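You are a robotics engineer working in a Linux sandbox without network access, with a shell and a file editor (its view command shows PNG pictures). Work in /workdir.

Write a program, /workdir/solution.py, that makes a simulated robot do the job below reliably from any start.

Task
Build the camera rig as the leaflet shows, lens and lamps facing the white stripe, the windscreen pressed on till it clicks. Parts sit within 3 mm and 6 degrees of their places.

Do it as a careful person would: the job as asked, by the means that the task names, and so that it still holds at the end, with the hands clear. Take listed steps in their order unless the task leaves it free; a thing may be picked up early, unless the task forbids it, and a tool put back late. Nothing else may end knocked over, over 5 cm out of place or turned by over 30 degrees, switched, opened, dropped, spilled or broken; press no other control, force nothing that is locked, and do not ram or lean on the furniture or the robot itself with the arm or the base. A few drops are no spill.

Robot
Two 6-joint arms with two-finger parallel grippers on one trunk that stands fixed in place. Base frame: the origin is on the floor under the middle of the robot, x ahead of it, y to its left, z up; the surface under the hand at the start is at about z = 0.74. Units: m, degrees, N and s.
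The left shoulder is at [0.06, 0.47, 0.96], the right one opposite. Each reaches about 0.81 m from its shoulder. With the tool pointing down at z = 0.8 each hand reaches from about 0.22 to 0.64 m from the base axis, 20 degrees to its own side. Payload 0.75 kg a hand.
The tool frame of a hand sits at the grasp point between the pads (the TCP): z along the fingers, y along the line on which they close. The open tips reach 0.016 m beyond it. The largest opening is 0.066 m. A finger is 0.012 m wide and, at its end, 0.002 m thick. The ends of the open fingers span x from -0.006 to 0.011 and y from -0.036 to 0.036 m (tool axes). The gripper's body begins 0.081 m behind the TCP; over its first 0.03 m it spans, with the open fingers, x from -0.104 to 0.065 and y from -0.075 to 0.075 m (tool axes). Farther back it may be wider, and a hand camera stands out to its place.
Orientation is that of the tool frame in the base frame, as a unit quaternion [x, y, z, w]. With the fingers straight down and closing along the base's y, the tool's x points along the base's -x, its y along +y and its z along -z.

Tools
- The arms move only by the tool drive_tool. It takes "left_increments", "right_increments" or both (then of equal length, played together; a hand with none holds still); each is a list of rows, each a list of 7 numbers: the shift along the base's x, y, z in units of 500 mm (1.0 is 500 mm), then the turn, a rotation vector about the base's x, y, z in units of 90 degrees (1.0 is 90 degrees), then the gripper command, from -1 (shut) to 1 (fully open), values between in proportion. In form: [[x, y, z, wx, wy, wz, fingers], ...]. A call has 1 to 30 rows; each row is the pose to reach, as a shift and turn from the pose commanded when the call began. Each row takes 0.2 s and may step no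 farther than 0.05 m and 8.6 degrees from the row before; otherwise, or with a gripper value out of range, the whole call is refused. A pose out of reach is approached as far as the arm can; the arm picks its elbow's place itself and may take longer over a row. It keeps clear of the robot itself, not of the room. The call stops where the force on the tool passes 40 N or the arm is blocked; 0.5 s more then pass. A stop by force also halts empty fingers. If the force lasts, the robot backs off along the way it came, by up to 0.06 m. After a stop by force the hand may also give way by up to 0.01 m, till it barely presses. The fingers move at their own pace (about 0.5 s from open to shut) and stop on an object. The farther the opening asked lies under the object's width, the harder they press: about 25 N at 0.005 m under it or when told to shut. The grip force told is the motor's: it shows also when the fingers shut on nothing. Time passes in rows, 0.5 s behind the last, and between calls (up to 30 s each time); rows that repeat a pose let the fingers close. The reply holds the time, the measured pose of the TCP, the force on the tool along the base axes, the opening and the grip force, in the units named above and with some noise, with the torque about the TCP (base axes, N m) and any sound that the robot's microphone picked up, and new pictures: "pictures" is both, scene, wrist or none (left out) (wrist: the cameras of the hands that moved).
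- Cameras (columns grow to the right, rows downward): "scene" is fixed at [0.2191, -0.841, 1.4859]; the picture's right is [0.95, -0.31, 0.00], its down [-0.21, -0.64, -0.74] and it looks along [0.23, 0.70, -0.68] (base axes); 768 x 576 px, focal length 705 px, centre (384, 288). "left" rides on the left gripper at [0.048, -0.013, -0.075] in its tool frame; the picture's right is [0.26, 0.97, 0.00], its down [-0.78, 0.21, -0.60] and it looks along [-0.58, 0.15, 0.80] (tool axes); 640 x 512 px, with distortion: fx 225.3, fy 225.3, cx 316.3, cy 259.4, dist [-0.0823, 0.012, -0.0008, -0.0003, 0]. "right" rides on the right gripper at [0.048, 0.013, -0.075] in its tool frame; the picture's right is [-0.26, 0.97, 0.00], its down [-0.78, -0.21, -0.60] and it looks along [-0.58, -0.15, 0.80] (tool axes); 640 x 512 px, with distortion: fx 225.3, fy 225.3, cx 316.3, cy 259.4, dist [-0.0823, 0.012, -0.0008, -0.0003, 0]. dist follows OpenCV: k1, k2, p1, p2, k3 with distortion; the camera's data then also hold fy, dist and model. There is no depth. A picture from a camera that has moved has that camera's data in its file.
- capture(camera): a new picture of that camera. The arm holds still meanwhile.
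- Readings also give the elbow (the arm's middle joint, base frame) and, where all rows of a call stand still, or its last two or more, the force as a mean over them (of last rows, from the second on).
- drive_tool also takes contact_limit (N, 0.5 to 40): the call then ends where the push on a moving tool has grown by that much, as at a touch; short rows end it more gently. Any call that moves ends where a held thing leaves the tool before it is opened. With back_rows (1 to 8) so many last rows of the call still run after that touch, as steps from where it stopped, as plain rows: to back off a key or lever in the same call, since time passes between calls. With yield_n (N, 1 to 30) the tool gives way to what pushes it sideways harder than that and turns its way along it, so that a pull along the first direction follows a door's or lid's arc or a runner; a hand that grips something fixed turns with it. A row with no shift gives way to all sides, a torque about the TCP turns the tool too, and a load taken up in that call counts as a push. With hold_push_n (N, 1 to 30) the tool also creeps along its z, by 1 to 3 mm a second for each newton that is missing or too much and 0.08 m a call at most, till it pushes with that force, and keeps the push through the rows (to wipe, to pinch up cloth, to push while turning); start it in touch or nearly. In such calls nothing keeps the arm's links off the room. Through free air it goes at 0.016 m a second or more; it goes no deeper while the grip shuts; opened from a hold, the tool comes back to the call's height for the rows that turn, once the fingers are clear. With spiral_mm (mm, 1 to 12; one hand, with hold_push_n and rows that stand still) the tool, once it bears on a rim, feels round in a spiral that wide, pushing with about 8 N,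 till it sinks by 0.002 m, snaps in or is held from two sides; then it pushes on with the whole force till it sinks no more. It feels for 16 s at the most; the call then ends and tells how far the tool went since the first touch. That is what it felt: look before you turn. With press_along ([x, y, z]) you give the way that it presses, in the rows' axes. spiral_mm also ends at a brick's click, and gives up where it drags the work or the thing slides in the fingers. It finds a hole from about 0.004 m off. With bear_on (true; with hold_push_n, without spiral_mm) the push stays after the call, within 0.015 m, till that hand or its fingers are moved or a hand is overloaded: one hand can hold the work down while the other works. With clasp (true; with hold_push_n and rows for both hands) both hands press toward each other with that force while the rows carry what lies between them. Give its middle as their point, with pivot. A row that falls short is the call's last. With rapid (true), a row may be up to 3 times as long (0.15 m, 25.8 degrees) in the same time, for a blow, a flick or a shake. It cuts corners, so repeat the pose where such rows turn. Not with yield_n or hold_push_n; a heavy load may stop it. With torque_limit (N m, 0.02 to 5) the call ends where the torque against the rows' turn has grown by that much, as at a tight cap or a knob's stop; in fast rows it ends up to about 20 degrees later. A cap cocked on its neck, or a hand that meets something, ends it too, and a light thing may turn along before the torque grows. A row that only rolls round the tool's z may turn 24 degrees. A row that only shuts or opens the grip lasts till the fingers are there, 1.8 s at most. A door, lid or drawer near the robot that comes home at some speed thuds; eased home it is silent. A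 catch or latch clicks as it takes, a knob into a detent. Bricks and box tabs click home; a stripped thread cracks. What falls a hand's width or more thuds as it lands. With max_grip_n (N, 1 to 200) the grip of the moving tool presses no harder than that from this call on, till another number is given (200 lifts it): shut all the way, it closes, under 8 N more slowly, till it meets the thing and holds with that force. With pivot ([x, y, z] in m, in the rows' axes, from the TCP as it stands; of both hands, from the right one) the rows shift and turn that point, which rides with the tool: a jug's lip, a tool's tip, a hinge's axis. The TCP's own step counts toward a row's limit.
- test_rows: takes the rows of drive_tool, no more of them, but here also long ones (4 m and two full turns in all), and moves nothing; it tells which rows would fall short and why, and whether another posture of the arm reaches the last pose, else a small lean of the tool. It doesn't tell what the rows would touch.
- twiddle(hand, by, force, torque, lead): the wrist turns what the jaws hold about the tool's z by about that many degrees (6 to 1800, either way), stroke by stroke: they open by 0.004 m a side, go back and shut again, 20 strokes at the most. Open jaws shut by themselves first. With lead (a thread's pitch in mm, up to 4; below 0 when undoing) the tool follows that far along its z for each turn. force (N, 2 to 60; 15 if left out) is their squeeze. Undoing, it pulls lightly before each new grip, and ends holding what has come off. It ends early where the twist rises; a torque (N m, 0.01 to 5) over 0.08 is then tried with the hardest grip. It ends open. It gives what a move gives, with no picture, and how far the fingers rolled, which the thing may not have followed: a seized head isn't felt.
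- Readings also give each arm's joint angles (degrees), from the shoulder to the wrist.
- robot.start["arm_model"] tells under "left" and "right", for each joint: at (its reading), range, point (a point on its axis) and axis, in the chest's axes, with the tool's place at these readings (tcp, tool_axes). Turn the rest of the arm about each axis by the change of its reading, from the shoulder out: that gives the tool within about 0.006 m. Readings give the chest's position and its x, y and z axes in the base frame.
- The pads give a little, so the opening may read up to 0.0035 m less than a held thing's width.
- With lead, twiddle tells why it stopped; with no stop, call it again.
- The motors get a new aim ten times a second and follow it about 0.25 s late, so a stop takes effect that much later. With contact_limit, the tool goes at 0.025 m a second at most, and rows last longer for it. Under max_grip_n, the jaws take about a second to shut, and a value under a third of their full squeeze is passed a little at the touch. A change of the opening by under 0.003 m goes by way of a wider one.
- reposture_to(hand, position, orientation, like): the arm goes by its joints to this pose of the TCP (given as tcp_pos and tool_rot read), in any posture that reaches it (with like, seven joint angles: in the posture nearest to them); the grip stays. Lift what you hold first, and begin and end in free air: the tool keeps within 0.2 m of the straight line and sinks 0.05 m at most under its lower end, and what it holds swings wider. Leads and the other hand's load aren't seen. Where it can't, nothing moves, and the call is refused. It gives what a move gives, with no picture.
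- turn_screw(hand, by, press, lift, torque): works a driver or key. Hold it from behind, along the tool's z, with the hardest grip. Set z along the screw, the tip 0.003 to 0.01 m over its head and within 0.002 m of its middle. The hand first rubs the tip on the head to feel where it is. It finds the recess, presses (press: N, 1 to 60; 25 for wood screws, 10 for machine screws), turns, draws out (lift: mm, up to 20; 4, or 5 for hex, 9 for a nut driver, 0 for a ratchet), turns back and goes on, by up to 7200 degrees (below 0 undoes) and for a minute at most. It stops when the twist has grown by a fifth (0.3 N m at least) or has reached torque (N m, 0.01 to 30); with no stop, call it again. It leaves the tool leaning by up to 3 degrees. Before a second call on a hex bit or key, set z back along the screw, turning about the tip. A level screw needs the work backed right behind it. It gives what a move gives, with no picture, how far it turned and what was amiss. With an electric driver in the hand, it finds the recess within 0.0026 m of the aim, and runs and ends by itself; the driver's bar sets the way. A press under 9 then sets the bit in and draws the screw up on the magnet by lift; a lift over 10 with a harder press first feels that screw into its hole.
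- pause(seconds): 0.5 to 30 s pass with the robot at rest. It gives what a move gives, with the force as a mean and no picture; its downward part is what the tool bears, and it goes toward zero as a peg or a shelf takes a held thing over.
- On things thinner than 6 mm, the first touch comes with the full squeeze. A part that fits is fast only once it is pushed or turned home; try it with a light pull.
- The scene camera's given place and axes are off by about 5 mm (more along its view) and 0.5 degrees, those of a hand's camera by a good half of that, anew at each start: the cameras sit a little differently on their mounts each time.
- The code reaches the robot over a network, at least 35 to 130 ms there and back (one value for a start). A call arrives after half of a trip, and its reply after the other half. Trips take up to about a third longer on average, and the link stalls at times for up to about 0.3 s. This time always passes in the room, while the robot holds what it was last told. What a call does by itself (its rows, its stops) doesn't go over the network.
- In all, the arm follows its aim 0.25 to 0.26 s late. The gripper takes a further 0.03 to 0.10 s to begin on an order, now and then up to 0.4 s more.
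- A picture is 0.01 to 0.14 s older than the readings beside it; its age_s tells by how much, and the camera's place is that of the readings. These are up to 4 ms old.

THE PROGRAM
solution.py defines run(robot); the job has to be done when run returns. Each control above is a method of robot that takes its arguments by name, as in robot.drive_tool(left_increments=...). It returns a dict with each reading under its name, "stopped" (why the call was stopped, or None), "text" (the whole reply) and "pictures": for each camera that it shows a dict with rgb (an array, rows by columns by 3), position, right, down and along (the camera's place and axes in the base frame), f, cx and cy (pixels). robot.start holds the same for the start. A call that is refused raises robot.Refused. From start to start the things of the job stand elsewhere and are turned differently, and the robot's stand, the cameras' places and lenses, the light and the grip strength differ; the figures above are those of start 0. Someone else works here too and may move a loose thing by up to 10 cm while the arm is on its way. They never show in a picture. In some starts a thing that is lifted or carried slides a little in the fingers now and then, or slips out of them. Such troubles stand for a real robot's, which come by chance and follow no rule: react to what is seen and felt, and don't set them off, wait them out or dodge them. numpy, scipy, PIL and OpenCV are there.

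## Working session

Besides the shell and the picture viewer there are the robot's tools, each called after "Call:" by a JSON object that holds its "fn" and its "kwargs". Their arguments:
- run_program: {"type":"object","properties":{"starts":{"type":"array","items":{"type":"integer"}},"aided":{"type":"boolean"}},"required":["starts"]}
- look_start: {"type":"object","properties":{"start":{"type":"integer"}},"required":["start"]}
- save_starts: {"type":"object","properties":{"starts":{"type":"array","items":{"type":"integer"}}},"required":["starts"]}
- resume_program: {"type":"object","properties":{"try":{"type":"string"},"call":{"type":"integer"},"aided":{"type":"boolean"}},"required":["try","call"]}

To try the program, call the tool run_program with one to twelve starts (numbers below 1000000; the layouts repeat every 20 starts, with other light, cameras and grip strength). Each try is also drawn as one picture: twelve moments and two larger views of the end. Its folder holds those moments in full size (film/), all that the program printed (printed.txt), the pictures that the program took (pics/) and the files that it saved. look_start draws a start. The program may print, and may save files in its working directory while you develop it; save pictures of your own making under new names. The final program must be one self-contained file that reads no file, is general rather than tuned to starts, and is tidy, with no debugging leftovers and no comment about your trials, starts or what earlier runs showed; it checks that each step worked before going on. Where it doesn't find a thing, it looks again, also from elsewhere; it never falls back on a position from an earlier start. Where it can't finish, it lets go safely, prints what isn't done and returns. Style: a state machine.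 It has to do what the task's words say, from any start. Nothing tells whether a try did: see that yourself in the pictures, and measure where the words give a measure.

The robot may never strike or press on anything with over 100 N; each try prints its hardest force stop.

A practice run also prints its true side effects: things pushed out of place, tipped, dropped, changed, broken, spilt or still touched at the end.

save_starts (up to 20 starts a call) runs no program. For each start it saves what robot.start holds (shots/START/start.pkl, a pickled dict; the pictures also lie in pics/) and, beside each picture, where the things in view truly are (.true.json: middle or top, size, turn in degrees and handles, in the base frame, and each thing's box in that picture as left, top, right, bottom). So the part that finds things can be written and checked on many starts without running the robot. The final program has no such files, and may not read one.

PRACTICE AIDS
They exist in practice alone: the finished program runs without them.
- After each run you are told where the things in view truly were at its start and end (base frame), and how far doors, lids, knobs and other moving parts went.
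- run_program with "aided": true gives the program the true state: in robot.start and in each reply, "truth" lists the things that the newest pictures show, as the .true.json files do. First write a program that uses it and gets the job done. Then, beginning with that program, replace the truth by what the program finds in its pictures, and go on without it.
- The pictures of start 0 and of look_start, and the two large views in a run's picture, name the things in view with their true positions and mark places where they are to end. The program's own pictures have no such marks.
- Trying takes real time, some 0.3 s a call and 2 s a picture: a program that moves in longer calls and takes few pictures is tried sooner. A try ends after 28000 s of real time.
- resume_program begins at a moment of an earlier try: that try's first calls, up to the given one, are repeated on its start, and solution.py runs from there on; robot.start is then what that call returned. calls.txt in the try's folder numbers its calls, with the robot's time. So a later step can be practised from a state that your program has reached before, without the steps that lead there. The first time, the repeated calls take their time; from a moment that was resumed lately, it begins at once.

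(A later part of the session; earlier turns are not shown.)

```bash
cd /workdir && cat src/e_world.py src/f_finder.py
```

```text
# ---------------------------------------------------------------- the room, kept up to date from pictures

GOOD_FIT = 0.45     # share of a thing's edges that must be met in a picture


def tool_reading(reply, hand):
    return pose(Rotation.from_quat(reply[hand + "_tool_rot"]).as_matrix(), reply[hand + "_tcp_pos"])


def joint_reading(reply, hand, chain):
    """The joint angles, sharpened by the finer reading of the tool's place."""
    q = np.delete(reply[hand + "_joint angles"], 2) * DEG
    weights = 1 / spread(0.1, 0.1)
    J, miss = chain.jacobian(q) * weights[:, None], gap(tool_reading(reply, hand), chain.forward(q)) * weights
    return q + np.linalg.solve(J.T @ J + np.eye(6) / (0.06 * DEG) ** 2, J.T @ miss)


def camera_pose(picture):
    axes = np.array([picture["right"], picture["down"], picture["along"]]).T
    return pose(Rotation.from_matrix(axes).as_matrix(), picture["position"])


class World:
    """The hands, the cameras and the things, as far as they are known."""

    def __init__(self, start):
        self.belief, self.bodies, self.rng = Belief(), [], np.random.default_rng(0)
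        self.hands, self.openings = {}, {}
        self.cameras = {"scene": self.belief.add(Frame(camera_pose(start["pictures"]["scene"])), spread(7, 0.6))}
        for name, sign in zip(HANDS, (-1, 1)):
            chain = Chain(np.add(start["chest position"], start["arm_model"][name]["point"][1]), sign)
            hand = self.hands[name] = self.belief.add(Hand(chain, joint_reading(start, name, chain)), Hand.SIGMA)
            mount = inv(chain.forward(hand.q)) @ camera_pose(start["pictures"][name])
            self.cameras[name] = self.belief.add(Frame(mount, hand), spread(2.5, 0.35))
        self.read(start)

    def read(self, reply):
        for name, hand in self.hands.items():
            self.belief.move_hand(hand, joint_reading(reply, name, hand.chain))
            self.openings[name] = reply[name + "_width"]

    def add(self, kind, T, sigma, parent=None):
        self.bodies.append(self.belief.add(Body(kind, T, parent), sigma))
        return self.bodies[-1]

    def remove(self, body):
        self.bodies.remove(body)
        self.belief.remove(body)

    def of_kind(self, kind):
        return [body for body in self.bodies if body.kind == kind]

    def view(self, name, picture, calibrate=False):
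        """The picture of a camera, with the robot's own parts marked."""
        view = View(picture, self.cameras[name])
        if calibrate and name in HANDS:
            self.sight_fingers(view, name)
        to_camera = inv(view.camera.place())
        cube = box_corners(np.array([[-0.8] * 3, [0.8] * 3]))
        for other, hand in self.hands.items():
            tool = to_camera @ hand.place()
            for hull in FINGER_HULLS:
                for finger in on_fingers(hull, self.openings[other]):
                    view.cover(apply(tool, finger), 4, 0 if other == name else None)
            elbow, wrist = hand.chain.frames(hand.q)[:2]
            links = [(hand.chain.shoulder - 0.15 * UP, hand.chain.shoulder, 0.1), (hand.chain.shoulder, elbow, 0.06)]
            if other == name:
                view.sight[int(0.92 * view.size[1]):] = 0
            else:
                links.append((elbow, wrist, 0.05))
                for sphere in HAND_SPHERES:
                    view.cover(apply(tool, sphere[:3] + cube * (sphere[3] + 8 * MM)), 2)
            for a, b, radius in links:
                view.cover(apply(to_camera, np.r_[a + cube * radius, b + cube * radius]), 2)
        return view

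    def sight_fingers(self, view, name):
        """Learns from the fingers' edges how the camera sits on its hand."""
        edges = on_fingers(FINGER_EDGES * MM, self.openings[name]).reshape(-1, 2, 3)
        along = edges[:, 1] - edges[:, 0]
        points = (edges[:, None, 0] + along[:, None] * np.linspace(0.15, 0.85, 12)[:, None]).reshape(-1, 3)
        T = inv(view.camera.T)
        points, along = apply(T, points), np.repeat(unit(along), 12, 0) @ T[:3, :3].T
        self.align(view, self.hands[name], Outline(points, along, np.full(len(points), 0.2), points.mean(0)),
                   spread(0.6, 0.8), 0.6)
        view.maps.clear()

    def hidden(self, eye, points, but=()):
        """Whether other things stand between the eye and the points."""
        hidden, middle = np.zeros(len(points), bool), points.mean(0)
        sight, size = middle - eye, norm(points - middle).max()
        for body in self.bodies:
            offset = body.middle() - eye
            nearest = np.clip(offset @ sight / (sight @ sight), 0, 1)
            if body not in but and norm(offset - sight * nearest) < body.shape.radius + size * nearest:
                T = inv(body.place())
                hidden |= body.shape.hides(apply(T, eye), apply(T, points))
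        return hidden

    def outline(self, view, shape, place, but=()):
        """The edges of a shape at a place that the view should show, or None if they are too few."""
        camera = view.camera.place()
        T = inv(camera) @ place
        if not view.sees(apply(T, np.r_[shape.edges[:, 0], shape.ridges[:, 0]])).any() and norm(T[:3, 3]) > 2 * shape.radius:
            return None
        points, along, weights = shape.edge_samples(inv(T)[:3, 3], 3.5 / view.f)
        keep = view.sees(apply(T, points))
        if keep.any():
            keep[keep] = ~self.hidden(camera[:3, 3], apply(place, points[keep]), but)
        if keep.sum() < 12:
            return None
        points = apply(T, points[keep])
        return Outline(points, along[keep] @ T[:3, :3].T, weights[keep], points.mean(0))

    def trial(self, view, shape, place, sigma, but=()):
        """The share of a shape's edges met at its best place near a given one, and that place. Nothing is taken in."""
        outline, doubt = self.outline(view, shape, place, but), np.diag(sigma ** 2)
        if outline is None:
            return 0.0, place
        twist, _, _, share = outline.fit(view, doubt, outline.search(view, doubt, self.rng), 3)
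        centre = view.camera.place() @ pose(p=outline.pivot)
        return share, centre @ nudge(np.eye(4), twist) @ inv(centre) @ place

    def align(self, view, frame, outline, floor=np.zeros(6), needed=GOOD_FIT, expected=None):
        """Fits an outline that rides on the frame and, if enough of it is met, takes that in. Gives the share met."""
        centre = pose(p=outline.pivot)
        anchor = inv(frame.place()) @ view.camera.place() @ centre
        error = outline.model_error(view) + np.diag(floor ** 2)
        covariance = self.belief.covariance(frame, view.camera, (frame.place() @ anchor)[:3, 3]) + error
        near = covariance if expected is None else np.diag(expected ** 2)
        doubt = outline.doubt(view, near)
        twist = outline.search(view, near, self.rng) if doubt > 1.3 else np.zeros(6)
        twist, information, pull, share = outline.fit(view, covariance, twist, np.clip(2 * doubt, 2, 3))
        if share >= needed:
            def linearise():
                place = frame.place() @ anchor
                return (gap(nudge(centre, twist), inv(view.camera.place()) @ place),
                        self.belief.relative(frame, view.camera, place[:3, 3]))

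            cap = np.linalg.inv(np.eye(6) + information @ error)
            self.belief.update(linearise, cap @ information, cap @ pull)
        return share

    def track(self, view, body, expected=None):
        """The share of the body's edges that the view confirms, or None if it isn't in sight."""
        outline = self.outline(view, body.shape, body.place(), [body])
        if outline is not None:
            view.shares[body] = self.align(view, body, outline, expected=expected)
        return view.shares.get(body)

    def observe(self, view, doubtful=()):
        """Takes in a picture: all things as one if the camera's place is unsure, then each by itself."""
        bodies = [body for body in self.bodies if view.shares.get(body, 0) < GOOD_FIT]
        outlines = {body: self.outline(view, body.shape, body.place(), [body]) for body in bodies}
        seen = sorted((body for body in bodies if outlines[body]), key=lambda body: -len(outlines[body].points))
        still = [body for body in seen if body not in doubtful and not body.rides_on(view.camera.parent)]
        if len(still) > 1 and len(bodies) == len(self.bodies):
            points, along, weights = (np.concatenate([getattr(outlines[body], field) for body in still])
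                                      for field in ("points", "along", "weights"))
            everything = Outline(points, along, weights, points.mean(0))
            middle = apply(view.camera.place(), everything.pivot)
            if everything.doubt(view, self.belief.covariance(still[0], view.camera, middle)) > 1.3:
                self.align(view, still[0], everything, spread(1.0, 0.4), 0.38)
        for body in still + [body for body in seen if body not in still]:
            self.track(view, body)


# ---------------------------------------------------------------- finding things

TABLE_AREA = (0.19, 0.9, -0.64, 0.64)
GRID_STEP = 5 * MM


def likeness(views, shape, places, slack):
    """How well the views show the shape at each of the places: edges times colours, from 0 to 1."""
    edges, colours, edges_seen, colours_seen = np.zeros((4, len(places)))
    middles = places[:, :3, :3] @ shape.centre + places[:, :3, 3]
    for view in views:
        to_camera = inv(view.camera.place())
        middle = apply(to_camera, middles)
        which = np.flatnonzero(view.sees(middle) | (shape.radius > 0.2 * norm(middle)))
        if not len(which):
            continue
        T = (to_camera @ places[which]).astype(np.float32)
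        eye = unit(-(middle[which, None] @ T[:, :3, :3])[:, 0])
        angles = np.c_[np.arctan2(eye[:, 1], eye[:, 0]), np.arcsin(eye[:, 2].clip(-1, 1))]
        keys, index = np.unique((angles / (15 * DEG)).round().astype(int) @ [100, 1], return_inverse=True)
        templates = [shape.template((key + 50) // 100, (key + 50) % 100 - 50) for key in keys]
        points, along, tones = (np.array(field)[index] for field in zip(*templates))
        R = np.swapaxes(T[:, :3, :3], 1, 2)
        points, along = points.astype(np.float32) @ R + T[:, None, :3, 3], along.astype(np.float32) @ R
        uv = view.project(points)
        rows, columns = view.cells(uv)
        seen = view.sees(points, uv) * np.minimum(view.f / norm(middle[which]) / 700, 1.5)[:, None]
        n = along.shape[1]
        tangent = along[..., :2] * points[:, :n, 2:] - points[:, :n, :2] * along[..., 2:]
        bins = (bin_of(tangent) + BINS // 2) % BINS
        edges[which] += (view.edge_map(slack)[bins, rows[:, :n], columns[:, :n]] * seen[:, :n]).mean(1)
        colours[which] += (view.tone_map()[tones, rows[:, n:], columns[:, n:]] * seen[:, n:]).mean(1)
        edges_seen[which] += seen[:, :n].mean(1)
        colours_seen[which] += seen[:, n:].mean(1)
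    return edges / (edges_seen + 0.15) / 255 * (colours / (colours_seen + 0.05) / 255)


def tone_grid(views, tone, grid):
    """How well the views agree that the points of a grid have a tone, where no known thing explains it."""
    total, seen = np.zeros((2,) + grid.shape[:2], np.float32)
    for view in views:
        points = apply(inv(view.camera.place()), grid).astype(np.float32)
        uv = view.project(points)
        cells = view.cells(uv)
        sees = view.sees(points, uv) & (view.explained[cells] == 0)
        total += view.tone_map()[tone][cells] * sees / 255
        seen += sees
    return total / (seen + 0.3)


def colour_hints(views, shape, rest, grid):
    """For each point of a level grid, how well the colours there and around suit the shape, and at which yaw."""
    yaws = np.linspace(0, np.pi, int(np.pi * shape.radius / (12 * MM)), endpoint=False)
    hints, half = np.ones((len(yaws),) + grid.shape[:2], np.float32), int(shape.radius / GRID_STEP) + 5
    for tone in np.unique(shape.tones):
        spots = apply(rest, shape.spots[shape.tones == tone])
        if TONES[tone] in ("white", "pale") or norm(spots.mean(0)[:2]) > 15 * MM:
            continue
        agreement = tone_grid(views, tone, grid + UP * spots[:, 2].mean())
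        for layer, yaw in zip(hints, yaws):
            inside = np.zeros((2 * half + 1,) * 2, np.float32)
            corners = (spots @ rot_z(yaw).T)[:, 1::-1] / GRID_STEP + half
            cv2.fillConvexPoly(inside, cv2.convexHull(corners.round().astype(np.int32)), 1)
            around = cv2.dilate(inside, np.ones((9, 9))) - cv2.dilate(inside, np.ones((5, 5)))
            layer *= cv2.filter2D(agreement, -1, inside / inside.sum() - 0.8 * around / around.sum()).clip(0.01)
    return hints.max(0), yaws[hints.argmax(0)]


def strongest_apart(xy, merit, distance, count):
    """Indices of the best entries that lie a distance apart."""
    chosen, merit = [], merit.copy()
    while len(chosen) < count and merit.max() > 0:
        chosen.append(merit.argmax())
        merit[norm(xy - xy[chosen[-1]]) < distance] = 0
    return chosen


def overlaps(shape, place, bodies):
    """Whether the core of the shape would lie within one of the bodies, or the other way round."""
    def within(a, place_a, b, place_b):
        core = a.centre + np.r_[np.eye(3), -np.eye(3), np.zeros((1, 3))] * (a.bounds[1] - a.centre) * 0.6
        core = apply(inv(place_b) @ place_a, core)
        return any(((core > low) & (core < high)).all(1).any() for low, high in b.boxes)

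    return any(within(shape, place, body.shape, body.place()) or within(body.shape, body.place(), shape, place)
               for body in bodies if norm(body.middle() - place[:3, 3]) < body.shape.radius + 2 * shape.radius)


def candidates(world, views, shape, rest, area, level=0.0):
    """The likeliest places of a shape that rests in a given way on a level over the table, with their likeness."""
    rng, grid = world.rng, table_grid(*area, GRID_STEP) + UP * level
    hints, yaws = colour_hints(views, shape, rest, grid)
    for body in world.bodies:
        local = apply(inv(body.place()), grid + UP * 5 * MM)
        hints[((local > body.shape.bounds[0]) & (local < body.shape.bounds[1])).all(-1)] = 0
    hints *= (hints > 0.15 * hints.max()) * np.where(hints >= cv2.dilate(hints, np.ones((5, 5))), 1, 0.6)
    grid, yaws, reach = grid.reshape(-1, 3), yaws.ravel(), min(0.35 * shape.radius, 25 * MM)
    peaks = strongest_apart(grid, hints.ravel(), 1.5 * reach, 12)
    if not peaks:
        return []

    def places(states):
        return pose(rot_z(states[:, 2]), np.c_[states[:, :2], np.full(len(states), TABLE_Z + level)]) @ rest

    def best_of(clouds, slack, keep):
        merit = likeness(views, shape, places(clouds.reshape(-1, 3)), slack).reshape(clouds.shape[:2])
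        order = np.argsort(-merit, 1)[:, :keep]
        return np.take_along_axis(clouds, order[..., None], 1), merit.max(1)

    large = shape.radius > 0.1
    scatter = rng.uniform(-1, 1, (len(peaks), 400 if shape.radius > 0.05 else 150, 3))
    clouds = np.c_[grid[peaks, :2], yaws[peaks]][:, None] + scatter * [reach, reach, 0.2 if large else np.pi / 2]
    clouds[:, ::2, 2] += np.pi
    clouds, merit = best_of(clouds, 7 if shape.radius > 0.05 else 3, 8)
    for slack, step, count in ((3, 0.35 * reach, 8), (3, 0.2 * reach, 6), (1, 1.5 * MM, 5), (1, 0.7 * MM, 4)):
        clouds = clouds[strongest_apart(clouds[:, 0, :2], merit + 1e-6, reach, count)]
        seeds = np.concatenate([clouds, clouds[:, :2] + [0, 0, np.pi]], 1)
        scatter = rng.normal(size=(len(clouds), 100, 3)) * [step, step, 1.5 * step / shape.radius]
        clouds, merit = best_of(np.concatenate([seeds, np.repeat(seeds, 10, 1) + scatter], 1), slack, 8)
    return list(zip(merit, places(clouds[:, 0])))


def mark_explained(views, bodies):
    """Marks the pixels of the known things and of the plate that the arms stand on."""
    plate = [PLATFORM * [1, 0, 1] + [[0, y, 0], [0, y + 0.122, 0]] for y in np.arange(-5, 5) * 0.122]
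    boxes = [box_corners(box) for box in plate] + [apply(body.place(), box_corners(box)) for body in bodies
                                                   if body.kind != "leaflet" for box in body.shape.boxes]
    for view in views:
        to_camera = inv(view.camera.place())
        view.explained = np.any([view.hull(apply(to_camera, corners), 1) for corners in boxes], 0)


RESTING = spread(2.0, 2.0, 0.15, 0.1, 0.1, 3.0)     # doubt about a thing just found on a flat surface
SURE_LIKENESS = 0.3


def adopt(world, views, kind, place, sigma=RESTING, parent=None):
    """Adds a thing to the world if the views confirm its edges. Gives the body or None."""
    body = world.add(kind, place, sigma, parent)
    outlines = [(view, world.outline(view, body.shape, body.place(), [body])) for view in views]
    outlines = sorted((pair for pair in outlines if pair[1]), key=lambda pair: -len(pair[1].points))
    trials = [outline.fit(view, np.diag(spread(1.5, 1.5) ** 2), np.zeros(6), 3)[3] for view, outline in outlines[:3]]
    if not trials or np.mean(trials) < GOOD_FIT:
        world.remove(body)
        return None
    for view, _ in outlines[:4]:
        world.track(view, body)
    return body


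def turned_over(world, view, body):
    """The body's place turned by half a turn, if the view shows clearly more of its edges there; else None."""
    def evidence(place):
        share, place = world.trial(view, shape, place, spread(2.5, 2.5), [body])
        outline = world.outline(view, shape, place, [body])
        return (share - 0.35) * np.sqrt(outline.weights).sum() if outline and share >= GOOD_FIT else 0.0, place

    shape = body.shape
    centre = pose(p=[0, 0, shape.centre[2]])
    turns = [rot_z(np.pi)] if shape.symmetry == 1 else []
    if body.place()[2, 2] < 0.7:
        turns += [rot_x(np.pi), rot_y(np.pi)]
    merit, place = max((evidence(body.place() @ centre @ pose(R) @ inv(centre)) for R in turns),
                       key=lambda pair: pair[0], default=(0, None))
    return place if merit > 0 and merit > 1.15 * evidence(body.place())[0] else None


def find(world, views, wanted, area=TABLE_AREA, rests=slice(0, 1), level=0.0):
    """Looks for things that the world doesn't hold yet, up to the wanted number of each kind, and adds them."""
    mark_explained(views, [body for body in world.bodies if body.middle()[2] > TABLE_Z + level])
    shapes = {kind: SHAPES["plan" if kind == "leaflet" else kind] for kind in wanted if wanted[kind] > 0}
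    offers = [(merit, kind, place) for kind, shape in shapes.items() for rest in shape.rests()[rests]
              for merit, place in candidates(world, views, shape, rest, area, level)]
    found = []
    for merit, kind, place in sorted(offers, key=lambda offer: -offer[0]):
        if (merit > SURE_LIKENESS and sum(body.kind == kind for body in found) < wanted[kind]
                and not overlaps(shapes[kind], place, world.bodies)):
            upright = place[2, 2] > 0.9 and not level
            body = adopt(world, views, kind, place, RESTING if upright else spread(2.0, 2.0, 1.0, 2.0, 2.0, 3.0))
            found += [body] if body else []
    return found


def find_base(world, view):
    """Finds the base in one picture whose camera's place is only roughly known."""
    shape, camera, offers = SHAPES["base"], view.camera.place(), []
    for _, rough in sorted(candidates(world, [view], shape, shape.rests()[0], TABLE_AREA), key=lambda c: -c[0])[:3]:
        for place in (rough, rough @ pose(rot_z(np.pi))):
            for _ in range(2):
                place = world.trial(view, shape, place, spread(8.0, 3.0))[1]
            if view.sees(apply(inv(camera) @ place, shape.spots)).mean() > 0.55:
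                offers.append((likeness([view], shape, place[None], 1)[0], place))
    merit, place = max(offers, key=lambda offer: offer[0], default=(0, None))
    if merit > 0.45:
        base = world.add("base", place, spread(30.0, 10.0))
        world.track(view, base, spread(1.0, 0.3))
        world.belief.pin(base, resting(base, TABLE_Z), np.where(RESTING < 0.2 * np.repeat([MM, DEG], 3), RESTING, 1))


def resting(body, level):
    """The body's place, set flat on a level in the nearest of its ways to lie."""
    place = body.place()
    up = place[2, :3] * [0, 0, 1] if body.shape.symmetry == 0 and abs(place[2, 2]) > 0.7 else place[2, :3]
    if body.shape.symmetry or abs(up[2]) > 0.7:
        up = np.where(np.abs(up) == np.abs(up).max(), np.sign(up), 0)
        depth = (box_corners(np.array(body.shape.bounds)) @ up).min()
    else:
        up, depth = unit(up * [1, 1, 0]), body.shape.bounds[0][0]
    R = turn(np.cross(place[:3, :3] @ up, UP)) @ place[:3, :3]
    R = turn(np.cross(R @ up, UP)) @ R
    return pose(R, np.r_[(body.middle() - R @ body.shape.centre)[:2], level - depth])


def take_stock(world, views):
    """Adds what is missing of the set, the large things first. Gives the kinds that are still missing."""
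    def lacking(*kinds):
        return {kind: STOCK[kind] - len(world.of_kind(kind)) for kind in kinds}

    def registered():
        return [view for view in views if max(view.shares.values(), default=0) >= GOOD_FIT]

    def observe():
        for view in views:
            world.observe(view)

    for view in views:
        if not world.of_kind("base"):
            find_base(world, view)
    observe()
    for group in (("left rack", "right rack"), ("leaflet",), ("camera", "lamp"), ("riser", "windscreen", "battery"),
                  ("holder", "microphone", "remote"), ("pole", "filter", "drive")):
        for rack in world.of_kind("left rack") + world.of_kind("right rack"):
            for kind, foot in RACK_STOCK[rack.kind]:
                seat = pose(p=np.array(foot) * MM)
                if lacking(kind)[kind] and not overlaps(SHAPES[kind], rack.place() @ seat, world.of_kind(kind)):
                    adopt(world, registered(), kind, seat, spread(0.7, 1.5), rack)
        if find(world, registered(), lacking(*group)):
            observe()
        if "leaflet" not in group and "left rack" not in group:
            find(world, registered(), lacking(*group), rests=slice(1, None))
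    return [kind for kind, count in lacking(*STOCK).items() if count > 0]
```

```bash
cd /workdir && cat src/g_planner.py
```

```text
# ---------------------------------------------------------------- the leaflet's steps

@dataclass(frozen=True)
class Step:
    name: str
    kind: str
    host: str           # the step whose part takes this one, or the base
    foot: tuple         # where the part's foot ends on the host, in mm
    depth: float        # how far it slides into or over the host, in mm

    @property
    def seat(self):
        return pose(p=np.array(self.foot) * MM)


def both_sides(kind, host, foot, depth):
    return [Step(f"{side} {kind}", kind, host if host == "base" else f"{side} {host}",
                 (sign * foot[0], *foot[1:]), depth) for side, sign in (("left", -1), ("right", 1))]


STEPS = [
    Step("riser", "riser", "base", (0, 0, 14), 8),
    Step("remote", "remote", "base", (85, -30.5, 8), 14),
    Step("camera", "camera", "riser", (0, 0, 26), 10),
    Step("drive", "drive", "camera", (-40, 0, 44), 22),
    Step("camera battery", "battery", "camera", (36, 0, 36), 30),
    Step("holder", "holder", "camera", (-3, 0, 56), 10),
    Step("microphone", "microphone", "holder", (0, 0, 17), 17),
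    Step("windscreen", "windscreen", "microphone", (0, 0, 40), 24),
    *both_sides("pole", "base", (135, 0, 6), 16),
    *both_sides("lamp", "pole", (0, 0, 70), 15),
    *both_sides("battery", "lamp", (0, 5, 44), 30),
    *both_sides("filter", "lamp", (0, -11.5, 24), 50)]


# ---------------------------------------------------------------- grasps

FULL_OPENING = 0.066
PAD = np.array([4, 0, 5]) * MM      # middle of what the pads touch, in the tool's axes

# Where the pads may take a part: the axis they close along, its width there, and points (x, y, z, cost), in mm.
GRIPS = {
    "riser": (("y", 38, [(0, 0, 19, 0)]), ("x", 50, [(0, 0, 19, 0)])),
    "remote": (("x", 28, [(0, 0, 40, 0), (0, 0, 28, 0.5)]), ("y", 14, [(0, 0, 24, 2.5)])),
    "camera": (("y", 42, [(x, 0, z, abs(x) / 30) for x, z in ((17, 60), (24, 55), (32, 50))]
                + [(x, 0, z, abs(x) / 30) for x, z in ((-17, 60), (-24, 55), (-32, 50))]),
               ("x", 47, [(0, -38, 35, 4)])),
    "drive": (("y", 10, [(0, 0, 34, 0)]), ("x", 22, [(0, 0, 34, 0)])),
    "battery": (("y", 15, [(0, 0, 41, 0)]), ("x", 33, [(0, 0, 41, 0)])),
    "holder": (("y", 28, [(0, 0, 25, 0)]),),
    "microphone": (("y", 20, [(0, 0, 42, 0)]),),
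    "windscreen": (("y", 36, [(0, 0, 19, 0)]),),
    "pole": (("y", 16, [(0, 0, 58, 0)]),),
    "lamp": (("y", 36, [(0, 0, 55, 0), (-22, 0, 55, 1.5), (22, 0, 55, 1.5)]), ("x", 31.4, [(0, 0, 8, 3)])),
    "filter": (("x", 29.5, [(0, 0, 64, 0)]), ("y", 6, [(0, 0, 65, 0)]))}


@dataclass
class Grasps:
    """Poses of the tool in a part's frame, with the part's width there and a cost."""
    tools: np.ndarray
    widths: np.ndarray
    costs: np.ndarray

    def __getitem__(self, index):
        return Grasps(self.tools[index], self.widths[index], self.costs[index])

    def costing(self, more):
        """Those that stay possible with more costs, the cheapest first."""
        costs = self.costs + more
        return Grasps(self.tools, self.widths, costs)[np.argsort(costs)[:np.isfinite(costs).sum()]]

    def clear_of(self, shape):
        """Those where nothing but the pads meets the part."""
        centres, radii = hand_spheres(self.widths + 4 * MM)
        room = np.min([(box_distance(apply(backed(self.tools, back), centres), shape.boxes) - radii).min(1)
                       for back in (0, 8 * MM, 20 * MM)], 0)
        return self[(room > 1.5 * MM) & (self.widths < FULL_OPENING - 8 * MM)]

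    def skewed(self, axis, angle):
        """The grasps turned off the part's faces to either side; they are good for a short way only."""
        pads = pose(p=apply(self.tools, PAD[None])[:, 0])
        tools = np.concatenate([pads @ pose(turn(axis * side)) @ inv(pads) @ self.tools for side in (angle, -angle)])
        widths = self.widths / np.cos(angle) + 25 * MM * np.tan(angle)
        return Grasps(tools, np.tile(widths, 2), np.tile(self.costs, 2) + angle / (10 * DEG))


def box_distance(points, boxes):
    return np.min([norm((np.abs(points - box.mean(0)) - (box[1] - box[0]) / 2).clip(0)) for box in boxes], 0)


@functools.lru_cache(None)
def grasps_of(kind):
    rows = []
    for axis, width, points in GRIPS[kind]:
        for (*point, cost), lean, flip, short in itertools.product(points, range(-180, 180, 10), (0, 180), (0, 3, 6)):
            R = rot_z(np.pi / 2 * (axis == "x")) @ aimed(0, lean * DEG) @ rot_z(flip * DEG)
            rows.append((pose(R, np.array(point) * MM - R @ (PAD + short * MM * UP)), width * MM, cost + 0.1 * short))
    return Grasps(*map(np.array, zip(*rows))).clear_of(SHAPES[kind])


def turned_alike(shape, place):
    """All poses that look like the given one."""
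    count = shape.symmetry or 24
    return place[..., None, :, :] @ pose(rot_z(np.arange(count) * 2 * np.pi / count))


# ---------------------------------------------------------------- planning

AMPLE = 25 * MM         # clearances beyond this are all alike
STANDOFF = 55 * MM      # from where a grasp is looked at, along the fingers
HOVER = 25 * MM         # from where a seat is looked at, over its mouth
LIFT = 45 * MM
OPEN_BY = 14 * MM       # how much wider than a part the fingers come to it
LET_GO_BY = 7 * MM
STOP_COST = 4.0         # what a stop on the table counts against an awkward grasp
PEDESTAL = np.array([[-0.1, -0.09, -0.13], [0.09, 0.09, 0.05]])


@dataclass
class Way:
    """How a part gets to its seat, or to a stop on the table."""
    cost: float
    hand: str
    tool: np.ndarray
    width: float
    target: np.ndarray
    seats: bool


def cheapest(ways):
    return min((way for way in ways if way and np.isfinite(way.cost)), key=lambda way: way.cost, default=None)


class Planner:
    def __init__(self, world, foreseen=(), margin=2 * MM):
        self.world, self.foreseen, self.margin, self.ground = world, list(foreseen), margin, np.zeros((0, 2))
        self.fixtures = [PLATFORM] + [PEDESTAL + hand.chain.shoulder for hand in world.hands.values()]

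    def clearance(self, centres, radii, but=()):
        """For each row of spheres, its distance from the table, the robot's stand and the things."""
        points, radii = centres.reshape(-1, 3), np.broadcast_to(radii, centres.shape[:-1]).ravel()
        room = np.minimum(points[:, 2] - TABLE_Z - radii, AMPLE)
        near = points[:, 0] < 0.25
        room[near] = np.minimum(room[near], box_distance(points[near], self.fixtures) - radii[near])
        for body in self.world.bodies + self.foreseen:
            if body not in but:
                near = norm(points - body.middle()) < radii + body.shape.radius + AMPLE
                distance = box_distance(apply(inv(body.place()), points[near]), body.shape.boxes)
                room[near] = np.minimum(room[near], distance - radii[near])
        return room.reshape(centres.shape[:-1]).min(-1)

    def arm_clearance(self, name, tools, q, openings, but=()):
        centres, radii = hand_spheres(openings)
        elbow, wrist = self.world.hands[name].chain.frames(q)[:2]
        forearm = wrist[:, None] + (elbow - wrist)[:, None] * np.array([[0.15], [0.3], [0.45], [0.6]])
        return self.clearance(np.concatenate([apply(tools, centres), forearm], 1), np.r_[radii, [0.04] * 4], but)

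    def posture_cost(self, name, tools):
        """How awkward the poses are for an arm, and their joint readings."""
        hand = self.world.hands[name]
        q = hand.reading_for(tools)
        leeway, lean = hand.chain.leeway(q), np.arccos(-tools[..., 2, 2].clip(-1, 1))
        cost = ((lean / (55 * DEG)) ** 2 + 1.5 * (1 - leeway / (25 * DEG)).clip(0) ** 2
                + 0.3 * (q[..., 5] / np.pi) ** 2 + 0.3 * (q[..., 3] / (np.pi / 2)) ** 2)
        return np.where((leeway > 0) & (lean < 75 * DEG), cost, np.inf), q

    def appraise(self, name, part, place, grasps, open_by, rise):
        """What it costs to take or leave the part at a place, for each grasp and each pose that looks alike."""
        tools = turned_alike(part.shape, place) @ grasps.tools[:, None]
        shape, widths = tools.shape[:2], np.repeat(grasps.widths, tools.shape[1])
        tools = tools.reshape(-1, 4, 4)
        opened = np.minimum(widths + open_by, FULL_OPENING)
        ways = ((tools, opened), (backed(tools, 20 * MM), opened), (backed(tools, STANDOFF), opened),
                (shifted(tools, rise / 2 * UP), widths), (shifted(tools, rise * UP), widths))
        cost, room = self.posture_cost(name, tools)[0], np.full(len(tools), AMPLE)
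        for poses, openings in ways:
            live = np.flatnonzero(np.isfinite(cost))
            posture, q = self.posture_cost(name, poses[live])
            cost[live] = np.maximum(cost[live], posture)
            live, q = live[np.isfinite(posture)], q[np.isfinite(posture)]
            if len(live):
                room[live] = np.minimum(room[live], self.arm_clearance(name, poses[live], q, openings[live], [part]))
            cost[room < self.margin] = np.inf
        return (cost + 2 * (1 - room / (8 * MM)).clip(0) ** 2).reshape(shape)

    def at_seat(self, name, part, seat, grasps, step):
        """The cost of seating, which grows where the hand's camera looks along the part or up at it."""
        eye = (grasps.tools @ self.world.cameras[name].T)[:, :3, 3]
        slant = np.arctan2(norm(eye[:, :2]), eye[:, 2])
        blind = 2 * (1 - slant / (22 * DEG)).clip(0) + ((slant - 55 * DEG) / (20 * DEG)).clip(0)
        return self.appraise(name, part, seat, grasps, LET_GO_BY, step.depth * MM + HOVER) + blind[:, None]

    def takeable(self, part, grasps):
        """For each hand, those of the grasps that it can take the part in."""
        starts = {}
        for name in HANDS:
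            costs = self.appraise(name, part, part.place(), grasps, OPEN_BY, LIFT)
            alike = turned_alike(part.shape, np.eye(4))[costs.argmin(1)]
            starts[name] = Grasps(alike @ grasps.tools, grasps.widths, grasps.costs).costing(costs.min(1))
        return starts

    def skewed_starts(self, part):
        """Grasps off the part's faces, the least skewed first."""
        for angle in (8 * DEG, 16 * DEG, 25 * DEG):
            yield self.takeable(part, grasps_of(part.kind).skewed(part.place()[2, :3], angle).clear_of(part.shape))

    def pick(self, part, seat, step):
        """The best way to take up a part, with its further way in view; None if there is none."""
        return (self.onward(part, self.takeable(part, grasps_of(part.kind)), seat, step)
                or next(filter(None, (self.stop(part, starts, seat, step) for starts in self.skewed_starts(part))), None))

    def rescue(self, part, base):
        """A way to a stop on the table for a part that can't be reached once the rig has grown; else None."""
        step = next(step for step in reversed(STEPS) if step.kind == part.kind)
        places = {"base": base.place()}
        for other in STEPS:
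            places[other.name] = places[other.host] @ other.seat
        rig = [Body(other.kind, places[other.name]) for other in STEPS[:STEPS.index(step)]]
        later = Planner(self.world, rig)
        if any(len(grasps.costs) for grasps in later.takeable(part, grasps_of(part.kind)).values()):
            return None
        options = itertools.chain([self.takeable(part, grasps_of(part.kind))], self.skewed_starts(part))
        return next(filter(None, (later.stop(part, starts, places[step.name], step) for starts in options)), None)

    def onward(self, part, starts, seat, step):
        """The best way for a part in one of the given grasps: to its seat, or else to a stop on the table."""
        ways = []
        for name, grasps in starts.items():
            if len(grasps.costs):
                costs = self.at_seat(name, part, seat, grasps, step) + grasps.costs[:, None]
                g, k = np.unravel_index(costs.argmin(), costs.shape)
                ways.append(Way(costs[g, k], name, grasps.tools[g], grasps.widths[g],
                                turned_alike(part.shape, seat)[k], True))
        least = min((grasps.costs[0] for grasps in starts.values() if len(grasps.costs)), default=np.inf)
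        if min((way.cost for way in ways), default=np.inf) > least + STOP_COST + 2:
            ways.append(self.stop(part, starts, seat, step))
        return cheapest(ways)

    def free_spots(self, part):
        """Points of the table with room for the part, within the ground that things have stood on, and a cost."""
        corners = [apply(body.place(), box_corners(np.array(body.shape.bounds)))[:, :2]
                   for body in self.world.bodies if body.kind != "leaflet" and body.parent is None]
        hull = ConvexHull(np.concatenate([self.ground, *corners]))
        self.ground = hull.points[hull.vertices]
        spots = table_grid(0.27, 0.66, -0.42, 0.43, 0.02).reshape(-1, 3)
        spots = spots[(spots[:, :2] @ hull.equations[:, :2].T + hull.equations[:, 2]).max(1) < -0.015]
        room = np.min([box_distance(apply(inv(body.place()), spots + 15 * MM * UP), [np.array(body.shape.bounds)])
                       for body in self.world.bodies if body is not part], 0)
        room -= norm(np.diff(part.shape.bounds, axis=0)[0, :2]) / 2
        return spots[room > 6 * MM], 2 * (1 - room[room > 6 * MM] / (30 * MM)).clip(0)

    def stop(self, part, starts, seat, step):
        """The best way by a stop on the table, from where the part can be taken anew; None if there is none."""
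        starts = {name: grasps[:60] for name, grasps in starts.items() if len(grasps.costs)}
        grasps, (spots, crowding) = grasps_of(part.kind), self.free_spots(part)
        ends = {name: grasps.costing(self.at_seat(name, part, seat, grasps, step).min(1))[:60] for name in HANDS}
        ends = {name: grasps for name, grasps in ends.items() if len(grasps.costs)}
        if not (starts and ends and len(spots)):
            return None
        yaws = np.arange(0, 360 / (part.shape.symmetry or 360), 20) * DEG
        for rests in (part.shape.rests()[:1], part.shape.rests()[1:-1]):
            places = (pose(rot_z(yaws), spots[:, None])[:, :, None] @ np.array(rests)).reshape(-1, 4, 4)
            costs = np.repeat(crowding, len(places) // len(spots))
            some = self.world.rng.permutation(len(places))[:4000 // (part.shape.symmetry or 24)]
            way = self.best_stop(part, places[some], costs[some], starts, ends)
            if way:
                return way
        return None

    def best_stop(self, part, places, crowding, starts, ends):
        def rough(name, grasps):
            _, distinct = np.unique(grasps.tools[:, :3, :3].reshape(-1, 9).round(2), axis=0, return_index=True)
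            grasps = grasps[np.sort(distinct)[:12]]
            tools = turned_alike(part.shape, places)[:, None] @ grasps.tools[:, None]
            return (self.posture_cost(name, tools)[0].min(2) + grasps.costs).min(1)

        guess = crowding + sum(np.min([rough(*item) for item in side.items()], 0) for side in (starts, ends))
        ways = []
        for i in np.argsort(guess)[:min(np.isfinite(guess).sum(), 60)]:
            later = min((self.appraise(name, part, places[i], grasps, OPEN_BY, LIFT) + grasps.costs[:, None]).min()
                        for name, grasps in ends.items())
            for name, grasps in starts.items() if np.isfinite(later) else ():
                costs = self.appraise(name, part, places[i], grasps, LET_GO_BY, HOVER) + grasps.costs[:, None]
                g, k = np.unravel_index(costs.argmin(), costs.shape)
                ways.append(Way(costs[g, k] + later + crowding[i] + STOP_COST, name, grasps.tools[g],
                                grasps.widths[g], turned_alike(part.shape, places[i])[k], False))
            if sum(np.isfinite(way.cost) for way in ways) >= 8:
                break
        return cheapest(ways)

    def lookout(self, point, earlier=()):
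        """A hand and joint readings from which its camera has a point in view, away from the earlier eyes."""
        turns = np.array([aimed(heading * DEG, tilt * DEG) @ rot_z((heading - spin) * DEG) for heading, tilt, spin in
                          itertools.product(range(-180, 180, 30), (10, 25, 40), range(-90, 91, 45))])
        tools = np.concatenate([pose(turns, point - turns @ [0, 0, distance]) for distance in (0.14, 0.18, 0.23)])
        offers = []
        for name in HANDS:
            cost, q = self.posture_cost(name, tools)
            live = np.flatnonzero(np.isfinite(cost))
            live = live[self.arm_clearance(name, tools[live], q[live], FULL_OPENING) >= AMPLE] if len(live) else live
            eyes = (tools[live] @ self.world.cameras[name].T)[:, :3, 3]
            cost = cost[live] + 10 * norm(eyes - point) + 0.3 * norm(q[live] - self.world.hands[name].q)
            for eye in earlier:
                cost += 5 * (1 - norm(eyes - eye) / 0.2).clip(0)
            if len(live):
                offers.append((cost.min(), name, q[live[cost.argmin()]]))
        return min(offers, key=lambda offer: offer[0])[1:] if offers else None

    def route(self, name, goal, opening, held=None):
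        """Joint waypoints from where the arm is to the goal that keep clear of everything; None if there are none."""
        hand = self.world.hands[name]

        def room(q):
            tools = hand.true_pose(q)
            arm = self.arm_clearance(name, tools, q, opening, [held])
            if held is None:
                return arm
            corners = np.concatenate([box_corners(box) for box in held.shape.boxes])
            corners = np.r_[corners, (corners[:, None] + corners).reshape(-1, 3)[::3] / 2]
            return np.minimum(arm, self.clearance(apply(tools @ held.T, corners), 0, [held]))

        def raised(q, height):
            up = hand.reading_for(shifted(hand.true_pose(q), height * UP))
            return up if hand.chain.leeway(up) > 0 else q - [0, height / 0.5, 0, 0, 0, 0]

        ends, best = room(np.array([hand.q, goal])), (1 * MM, None)
        for lift_a, lift_b in sorted(itertools.product((0, 0.04, 0.09, 0.15, 0.22), repeat=2), key=sum):
            points = [hand.q] + [raised(hand.q, lift_a)] * (lift_a > 0) + [raised(goal, lift_b)] * (lift_b > 0) + [goal]
            q = resample(hand.chain, points, 0.25)
            tcp = hand.chain.forward(q)[:, :3, 3]
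            excused = np.maximum(AMPLE - ends[0] - 0.3 * norm(tcp - tcp[0]), AMPLE - ends[1] - 0.3 * norm(tcp - tcp[-1]))
            least = (room(q) + excused.clip(0)).min()
            if least > best[0]:
                best = least, points[1:]
            if least > 0.75 * AMPLE:
                break
        return best[1]


def resample(chain, points, pace):
    """Joint vectors along the waypoints, so close that each step is at most `pace` of what a row may take."""
    path = [points[0]]
        fine = np.linspace(a, b, 41)
        T = chain.forward(fine)
        angles = Rotation.from_matrix(T[1:, :3, :3] @ np.swapaxes(T[:-1, :3, :3], 1, 2)).magnitude()
        steps = np.maximum(norm(np.diff(T[:, :3, 3], axis=0)) / 0.05, angles / (8.6 * DEG))
        length = np.r_[0, np.cumsum(np.maximum(steps, np.abs(b - a).max() / 40 / (12 * DEG)) + 1e-9)]
        marks = np.linspace(0, length[-1], int(np.ceil(length[-1] / pace)) + 1)[1:]
        path += list(a + np.outer(np.interp(marks, length, np.linspace(0, 1, 41)), b - a))
```

```bash
cd /workdir && cat src/h_arms.py; cat devhooks.py
```

```text
# ---------------------------------------------------------------- moving the arms

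FRICTION = np.array([0.17, 0.78, 0.36, 0.15, 0.2, 0.12]) * DEG       # by how much each joint trails its command
STIFFNESS = np.array([43.0, 280.0, 227.0, 12.0, 38.0, 10.0])          # N m per radian
SAG, SAG_AT_REST = np.array([[0, 0.19, 0, 0, 0, 0], [0, 0.4, -0.25, 0, 0, 0]]) * DEG     # per N m, and without load
TURNING_ERROR, RUNNING_ERROR = 0.12 * DEG, 0.025 * DEG              # of a joint that turns round, or goes on
ROWS_PER_CALL = 20


class Setback(Exception):
    """A step didn't go as planned."""


def eased(chain, path):
    """The path with its last row drawn out, so that the joints don't swing past their aim."""
    twist = gap(*chain.forward(path[-2:]))
    length = norm(twist[:3]) + 0.2 * norm(twist[3:])
    shares = [0.6, 0.88] if length > 20 * MM else [0.75] if length > 7 * MM else []
    return np.r_[path[:-1], path[-2] + np.outer(shares + [1], path[-1] - path[-2])]


class Arm:
    """Turns paths of joint readings into commands that make up for the joints' friction and load."""

    def __init__(self, name, hand):
        self.name, self.hand, self.opening = name, hand, FULL_OPENING
        self.lead = np.zeros(6)     # commanded less read joint angles
        self.play = np.zeros(6)     # the part of the lead that friction takes up

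    @property
    def command(self):
        return self.hand.q + self.lead

    def along(self, path, exact=True):
        """Commands for a path; on an exact path a joint that turns round first takes up its play."""
        q, load, commands = self.hand.q, self.lead - self.play, [self.command]
        for target in path:
            play = np.where(np.abs(target - q) > 0.01 * DEG, np.sign(target - q) * FRICTION, self.play)
            if exact and np.abs(play - self.play).max() > 0.6 * DEG:
                commands.append(q + load + play)
            commands.append(target + load + play)
            q, self.play = target, play
        return eased(self.hand.chain, resample(self.hand.chain, commands, 0.9))[1:]

    def readings(self, tools):
        path = self.hand.reading_for(np.asarray(tools))
        if not (self.hand.chain.leeway(path) > -2.5 * DEG).all():
            raise Setback("out of reach")
        return path

    def line(self, goals, pace):
        """Joint readings along straight lines through poses of the tool, `pace` apart."""
        start, tools = self.hand.place(), []
        for goal in goals:
            twist = gap(goal, start)
            count = int(np.ceil(max(norm(twist[:3]) / pace, norm(twist[3:]) / (6 * DEG), 1)))
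            tools += [nudge(start, twist * k / count) for k in range(1, count + 1)]
            start = goal
        return self.readings(tools)

    def fine_step(self, goal, point, ahead, sigma):
        """Readings that bring the tool near the goal most surely, judged at a point that rides with the tool.

        Joints that would have to turn round, now or for the way ahead, stay put where the others can do without.
        """
        chain, q = self.hand.chain, self.hand.q
        wanted, further = self.readings([goal, shifted(goal, 6 * MM * ahead)]) - q
        further -= wanted
        A = chain.jacobian(q, apply(chain.forward(q), point))
        A[:3] -= np.outer(ahead, ahead) @ A[:3] * (1 - sigma[0] / sigma[2])
        A /= np.r_[[sigma[0]] * 3, sigma[3:]][:, None]
        options = []
        for free in map(np.array, itertools.product((False, True), repeat=6)):
            step = np.zeros(6)
            step[free] = np.linalg.lstsq(A[:, free], A @ wanted, rcond=None)[0]
            now = free * np.where(step * self.play > 0, RUNNING_ERROR, TURNING_ERROR)
            later = (np.where(free, step, self.play) * further < 0) * np.minimum(np.abs(further), TURNING_ERROR)
            options.append((norm(A @ (step - wanted)) ** 2 + (A ** 2).sum(0) @ (now ** 2 + later ** 2), step))
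        return q + min(options, key=lambda option: option[0])[1]

    def pushing(self, force, point):
        """The lead with which the tool pushes with a force at a point that rides with it."""
        chain, q = self.hand.chain, self.hand.q
        torque = chain.jacobian(q, apply(chain.forward(q), point))[:3].T @ force
        return torque / STIFFNESS + np.tanh(torque / (STIFFNESS * FRICTION)) * FRICTION

    def rows(self, commands):
        """The rows of a drive, raised by what the shoulder sags under the arm's weight."""
        chain, q = self.hand.chain, np.r_[[self.command], commands]
        start, *tools = chain.forward(q - SAG * chain.weight_torque(q) + SAG_AT_REST)
        units, grip = np.repeat([0.5, np.pi / 2], 3), 2 * self.opening / FULL_OPENING - 1
        return [[*(gap(T, start) / units).tolist(), float(grip)] for T in tools]


class Driver:
    """Plays commands on the robot and keeps the world's readings up to date."""

    def __init__(self, robot, world):
        self.robot, self.world = robot, world
        self.arms = {name: Arm(name, hand) for name, hand in world.hands.items()}
        self.heard = ""

    def play(self, commands, look=False, **options):
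        """Plays the commands of one arm or both; for a picture they rest a moment longer."""
        count = max(map(len, commands.values())) + look
        for first in range(0, count, ROWS_PER_CALL):
            numbers = np.arange(first, min(first + ROWS_PER_CALL, count))
            chunk = {self.arms[name]: path[numbers.clip(0, len(path) - 1)] for name, path in commands.items()}
            reply = self.robot.drive_tool(pictures="wrist" if look and numbers[-1] == count - 1 else "none", **options,
                                          **{arm.name + "_increments": arm.rows(path) for arm, path in chunk.items()})
            self.world.read(reply)
            self.heard += f" {reply.get('heard') or ''}"
            for arm, path in chunk.items():
                arm.lead = path[-1] - arm.hand.q
                if reply["stopped"]:
                    arm.lead, arm.play = np.zeros((2, 6))
            if reply["stopped"]:
                raise Setback(reply["stopped"])
        return reply

    def travel(self, paths, look=False, exact=False):
        """Moves through free air, after which the lead is all friction."""
        reply = self.play({name: self.arms[name].along(path, exact) for name, path in paths.items()}, look)
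        for name in paths:
            self.arms[name].lead = self.arms[name].play.copy()
        return reply

    def glide(self, name, goals, look=False, pace=15 * MM):
        """Moves along straight lines that end in free air."""
        return self.travel({name: self.arms[name].line(goals, pace)}, look, exact=True)

    def slide(self, name, goals):
        """Moves slowly along straight lines that end in touch."""
        arm = self.arms[name]
        return self.play({name: arm.along(arm.line(goals, 8 * MM))})

    def creep(self, name, goal, point, ahead, sigma, look=False):
        arm = self.arms[name]
        before, target = arm.hand.q, arm.fine_step(goal, point, ahead, sigma)
        reply = self.play({name: arm.along([target])}, look)
        stuck = (arm.hand.q - before) * (target - before) < 0.3 * (target - before) ** 2
        arm.play -= stuck * np.sign(arm.play) * 0.08 * DEG
        return reply

    def push(self, name, force, point, look=False):
        """Pushes with a force, or relaxes the arm if that is zero."""
        arm = self.arms[name]
        lead = arm.pushing(force, point)
        arm.play = lead.clip(-FRICTION, FRICTION)
        return self.play({name: resample(arm.hand.chain, [arm.command, arm.hand.q + lead], 0.25)[1:]}, look)

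    def grip(self, name, opening, look=False):
        arm = self.arms[name]
        arm.opening = min(opening, FULL_OPENING)
        return self.play({name: np.array([arm.command] * 2)}, look)
import pickle, time, traceback
U = np.repeat([1e3, 1 / DEG], 3)
class Logged:
    def __init__(self, robot):
        self._r = robot; self.Refused = robot.Refused; self.start = robot.start; self.log = []; self.count = {}; self._t = time.time()
        self.n = 0; self.clock = 0
        self._add('start', {}, robot.start)
    def _add(self, name, kw, r):
        d = dict(r); d['pictures'] = {}
        for c, p in (r.get('pictures') or {}).items():
            d['pictures'][c] = {k: v for k, v in p.items() if k != 'rgb'}
            d['pictures'][c]['n'] = self.count[c] = self.count.get(c, -1) + 1
            p['n'] = self.count[c]
        self.clock = r.get('clock', self.clock)
        self.log.append(dict(call=name, kw=kw, reply=d, t=time.time() - self._t))
    def __getattr__(self, name):
        def f(**kw):
            self.n += 1
            try: r = getattr(self._r, name)(**kw)
            except self.Refused as e:
                self.log.append(dict(call=name, kw=kw, refused=str(e))); raise
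            self._add(name, kw, r); return r
        return f
def f1(v): return ' '.join('%.1f' % x for x in v)
STOP_AFTER = None; MAX_CLOCK = 1500; TRACE = []
def hook(job, robot):
    def note(*a): TRACE.append('%d %.0f ' % (robot.n, robot.clock) + ' '.join(map(str, a)))
    for st in State:
        n = st.name.lower()
        if hasattr(job, n):
            def wrapped(f=getattr(job, n), n=n):
                if robot.clock > MAX_CLOCK or STOP_AFTER in job.built and n == 'choose': return State.DONE
                try: r = f()
                except Setback as e: note('SETBACK', n, e); raise
                if n == 'choose' and job.part: note('==', job.step.name, job.part.kind, job.way.hand, 'cost %.1f' % job.way.cost, 'seats' if job.way.seats else 'stop', 'lean %.0f>%.0f' % tuple(np.arccos(-(T @ job.way.tool)[2, 2]) / DEG for T in (job.part.place(), job.way.target)), 'w %.0f' % (job.way.width * 1e3))
                else: note(n, '->', r.name)
                return r
            setattr(job, n, wrapped)
    def status():
        if job.part is None or job.part not in job.world.bodies or not job.way: return ''
        if job.holding and job.way.seats and norm(job.miss()[:3]) < .1: return 'miss ' + f1(job.miss() * U)
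        if job.holding: return 'inhand ' + f1(gap(job.part.T, inv(job.way.tool)) * U)
        if job.step and job.part.parent is job.built.get(job.step.host, 0): return 'seat ' + f1(job.miss() * U)
        return 'tool ' + f1(gap(inv(job.part.place() @ job.way.tool) @ job.hand.place(), np.eye(4)) * U)
    play = job.driver.play
    def played(commands, look=False, **kw):
        import sys
        try: r = play(commands, look, **kw)
        finally: robot.log[-1]['lead'] = {n: (a.lead.copy(), a.play.copy()) for n, a in job.driver.arms.items()}
        snd = ['sound ' + r['heard']] if r.get('heard') else []
        note(' ', sys._getframe(1).f_code.co_name, max(map(len, commands.values())), status(), '| F', f1(r[job.name + '_ft_force']), 'w %.1f' % (r[job.name + '_width'] * 1e3), *snd)
        return r
    job.driver.play = played
    see = job.see
    def seen(reply, *a, **kw):
        v = see(reply, *a, **kw)
        note('    see', job.name[0] + str(reply['pictures'][job.name].get('n')), status(), '|', ' '.join('%s%d' % (b.kind[:3], 100 * s) for b, s in v.shares.items() if b is job.part or s < .4 or job.step and b is job.built.get(job.step.host)))
        if ON_SEE: ON_SEE(job, v, robot)
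        return v
    job.see = seen
ON_SEE = None
def run(robot):
    robot = Logged(robot)
    job = Job(robot); hook(job, robot)
    try: job.run()
    except Exception: print(traceback.format_exc()[-900:])
    finally:
        print('clock %.0f calls %d real %.0f cpu %.0f' % (robot.clock, robot.n, time.time() - robot._t, time.process_time()), dict((k.name if k else k, v) for k, v in job.setbacks.items()))
        pickle.dump(robot.log, open('log.pkl', 'wb')); open('trace.txt', 'w').write('\n'.join(TRACE) + '\n')
    return job
```

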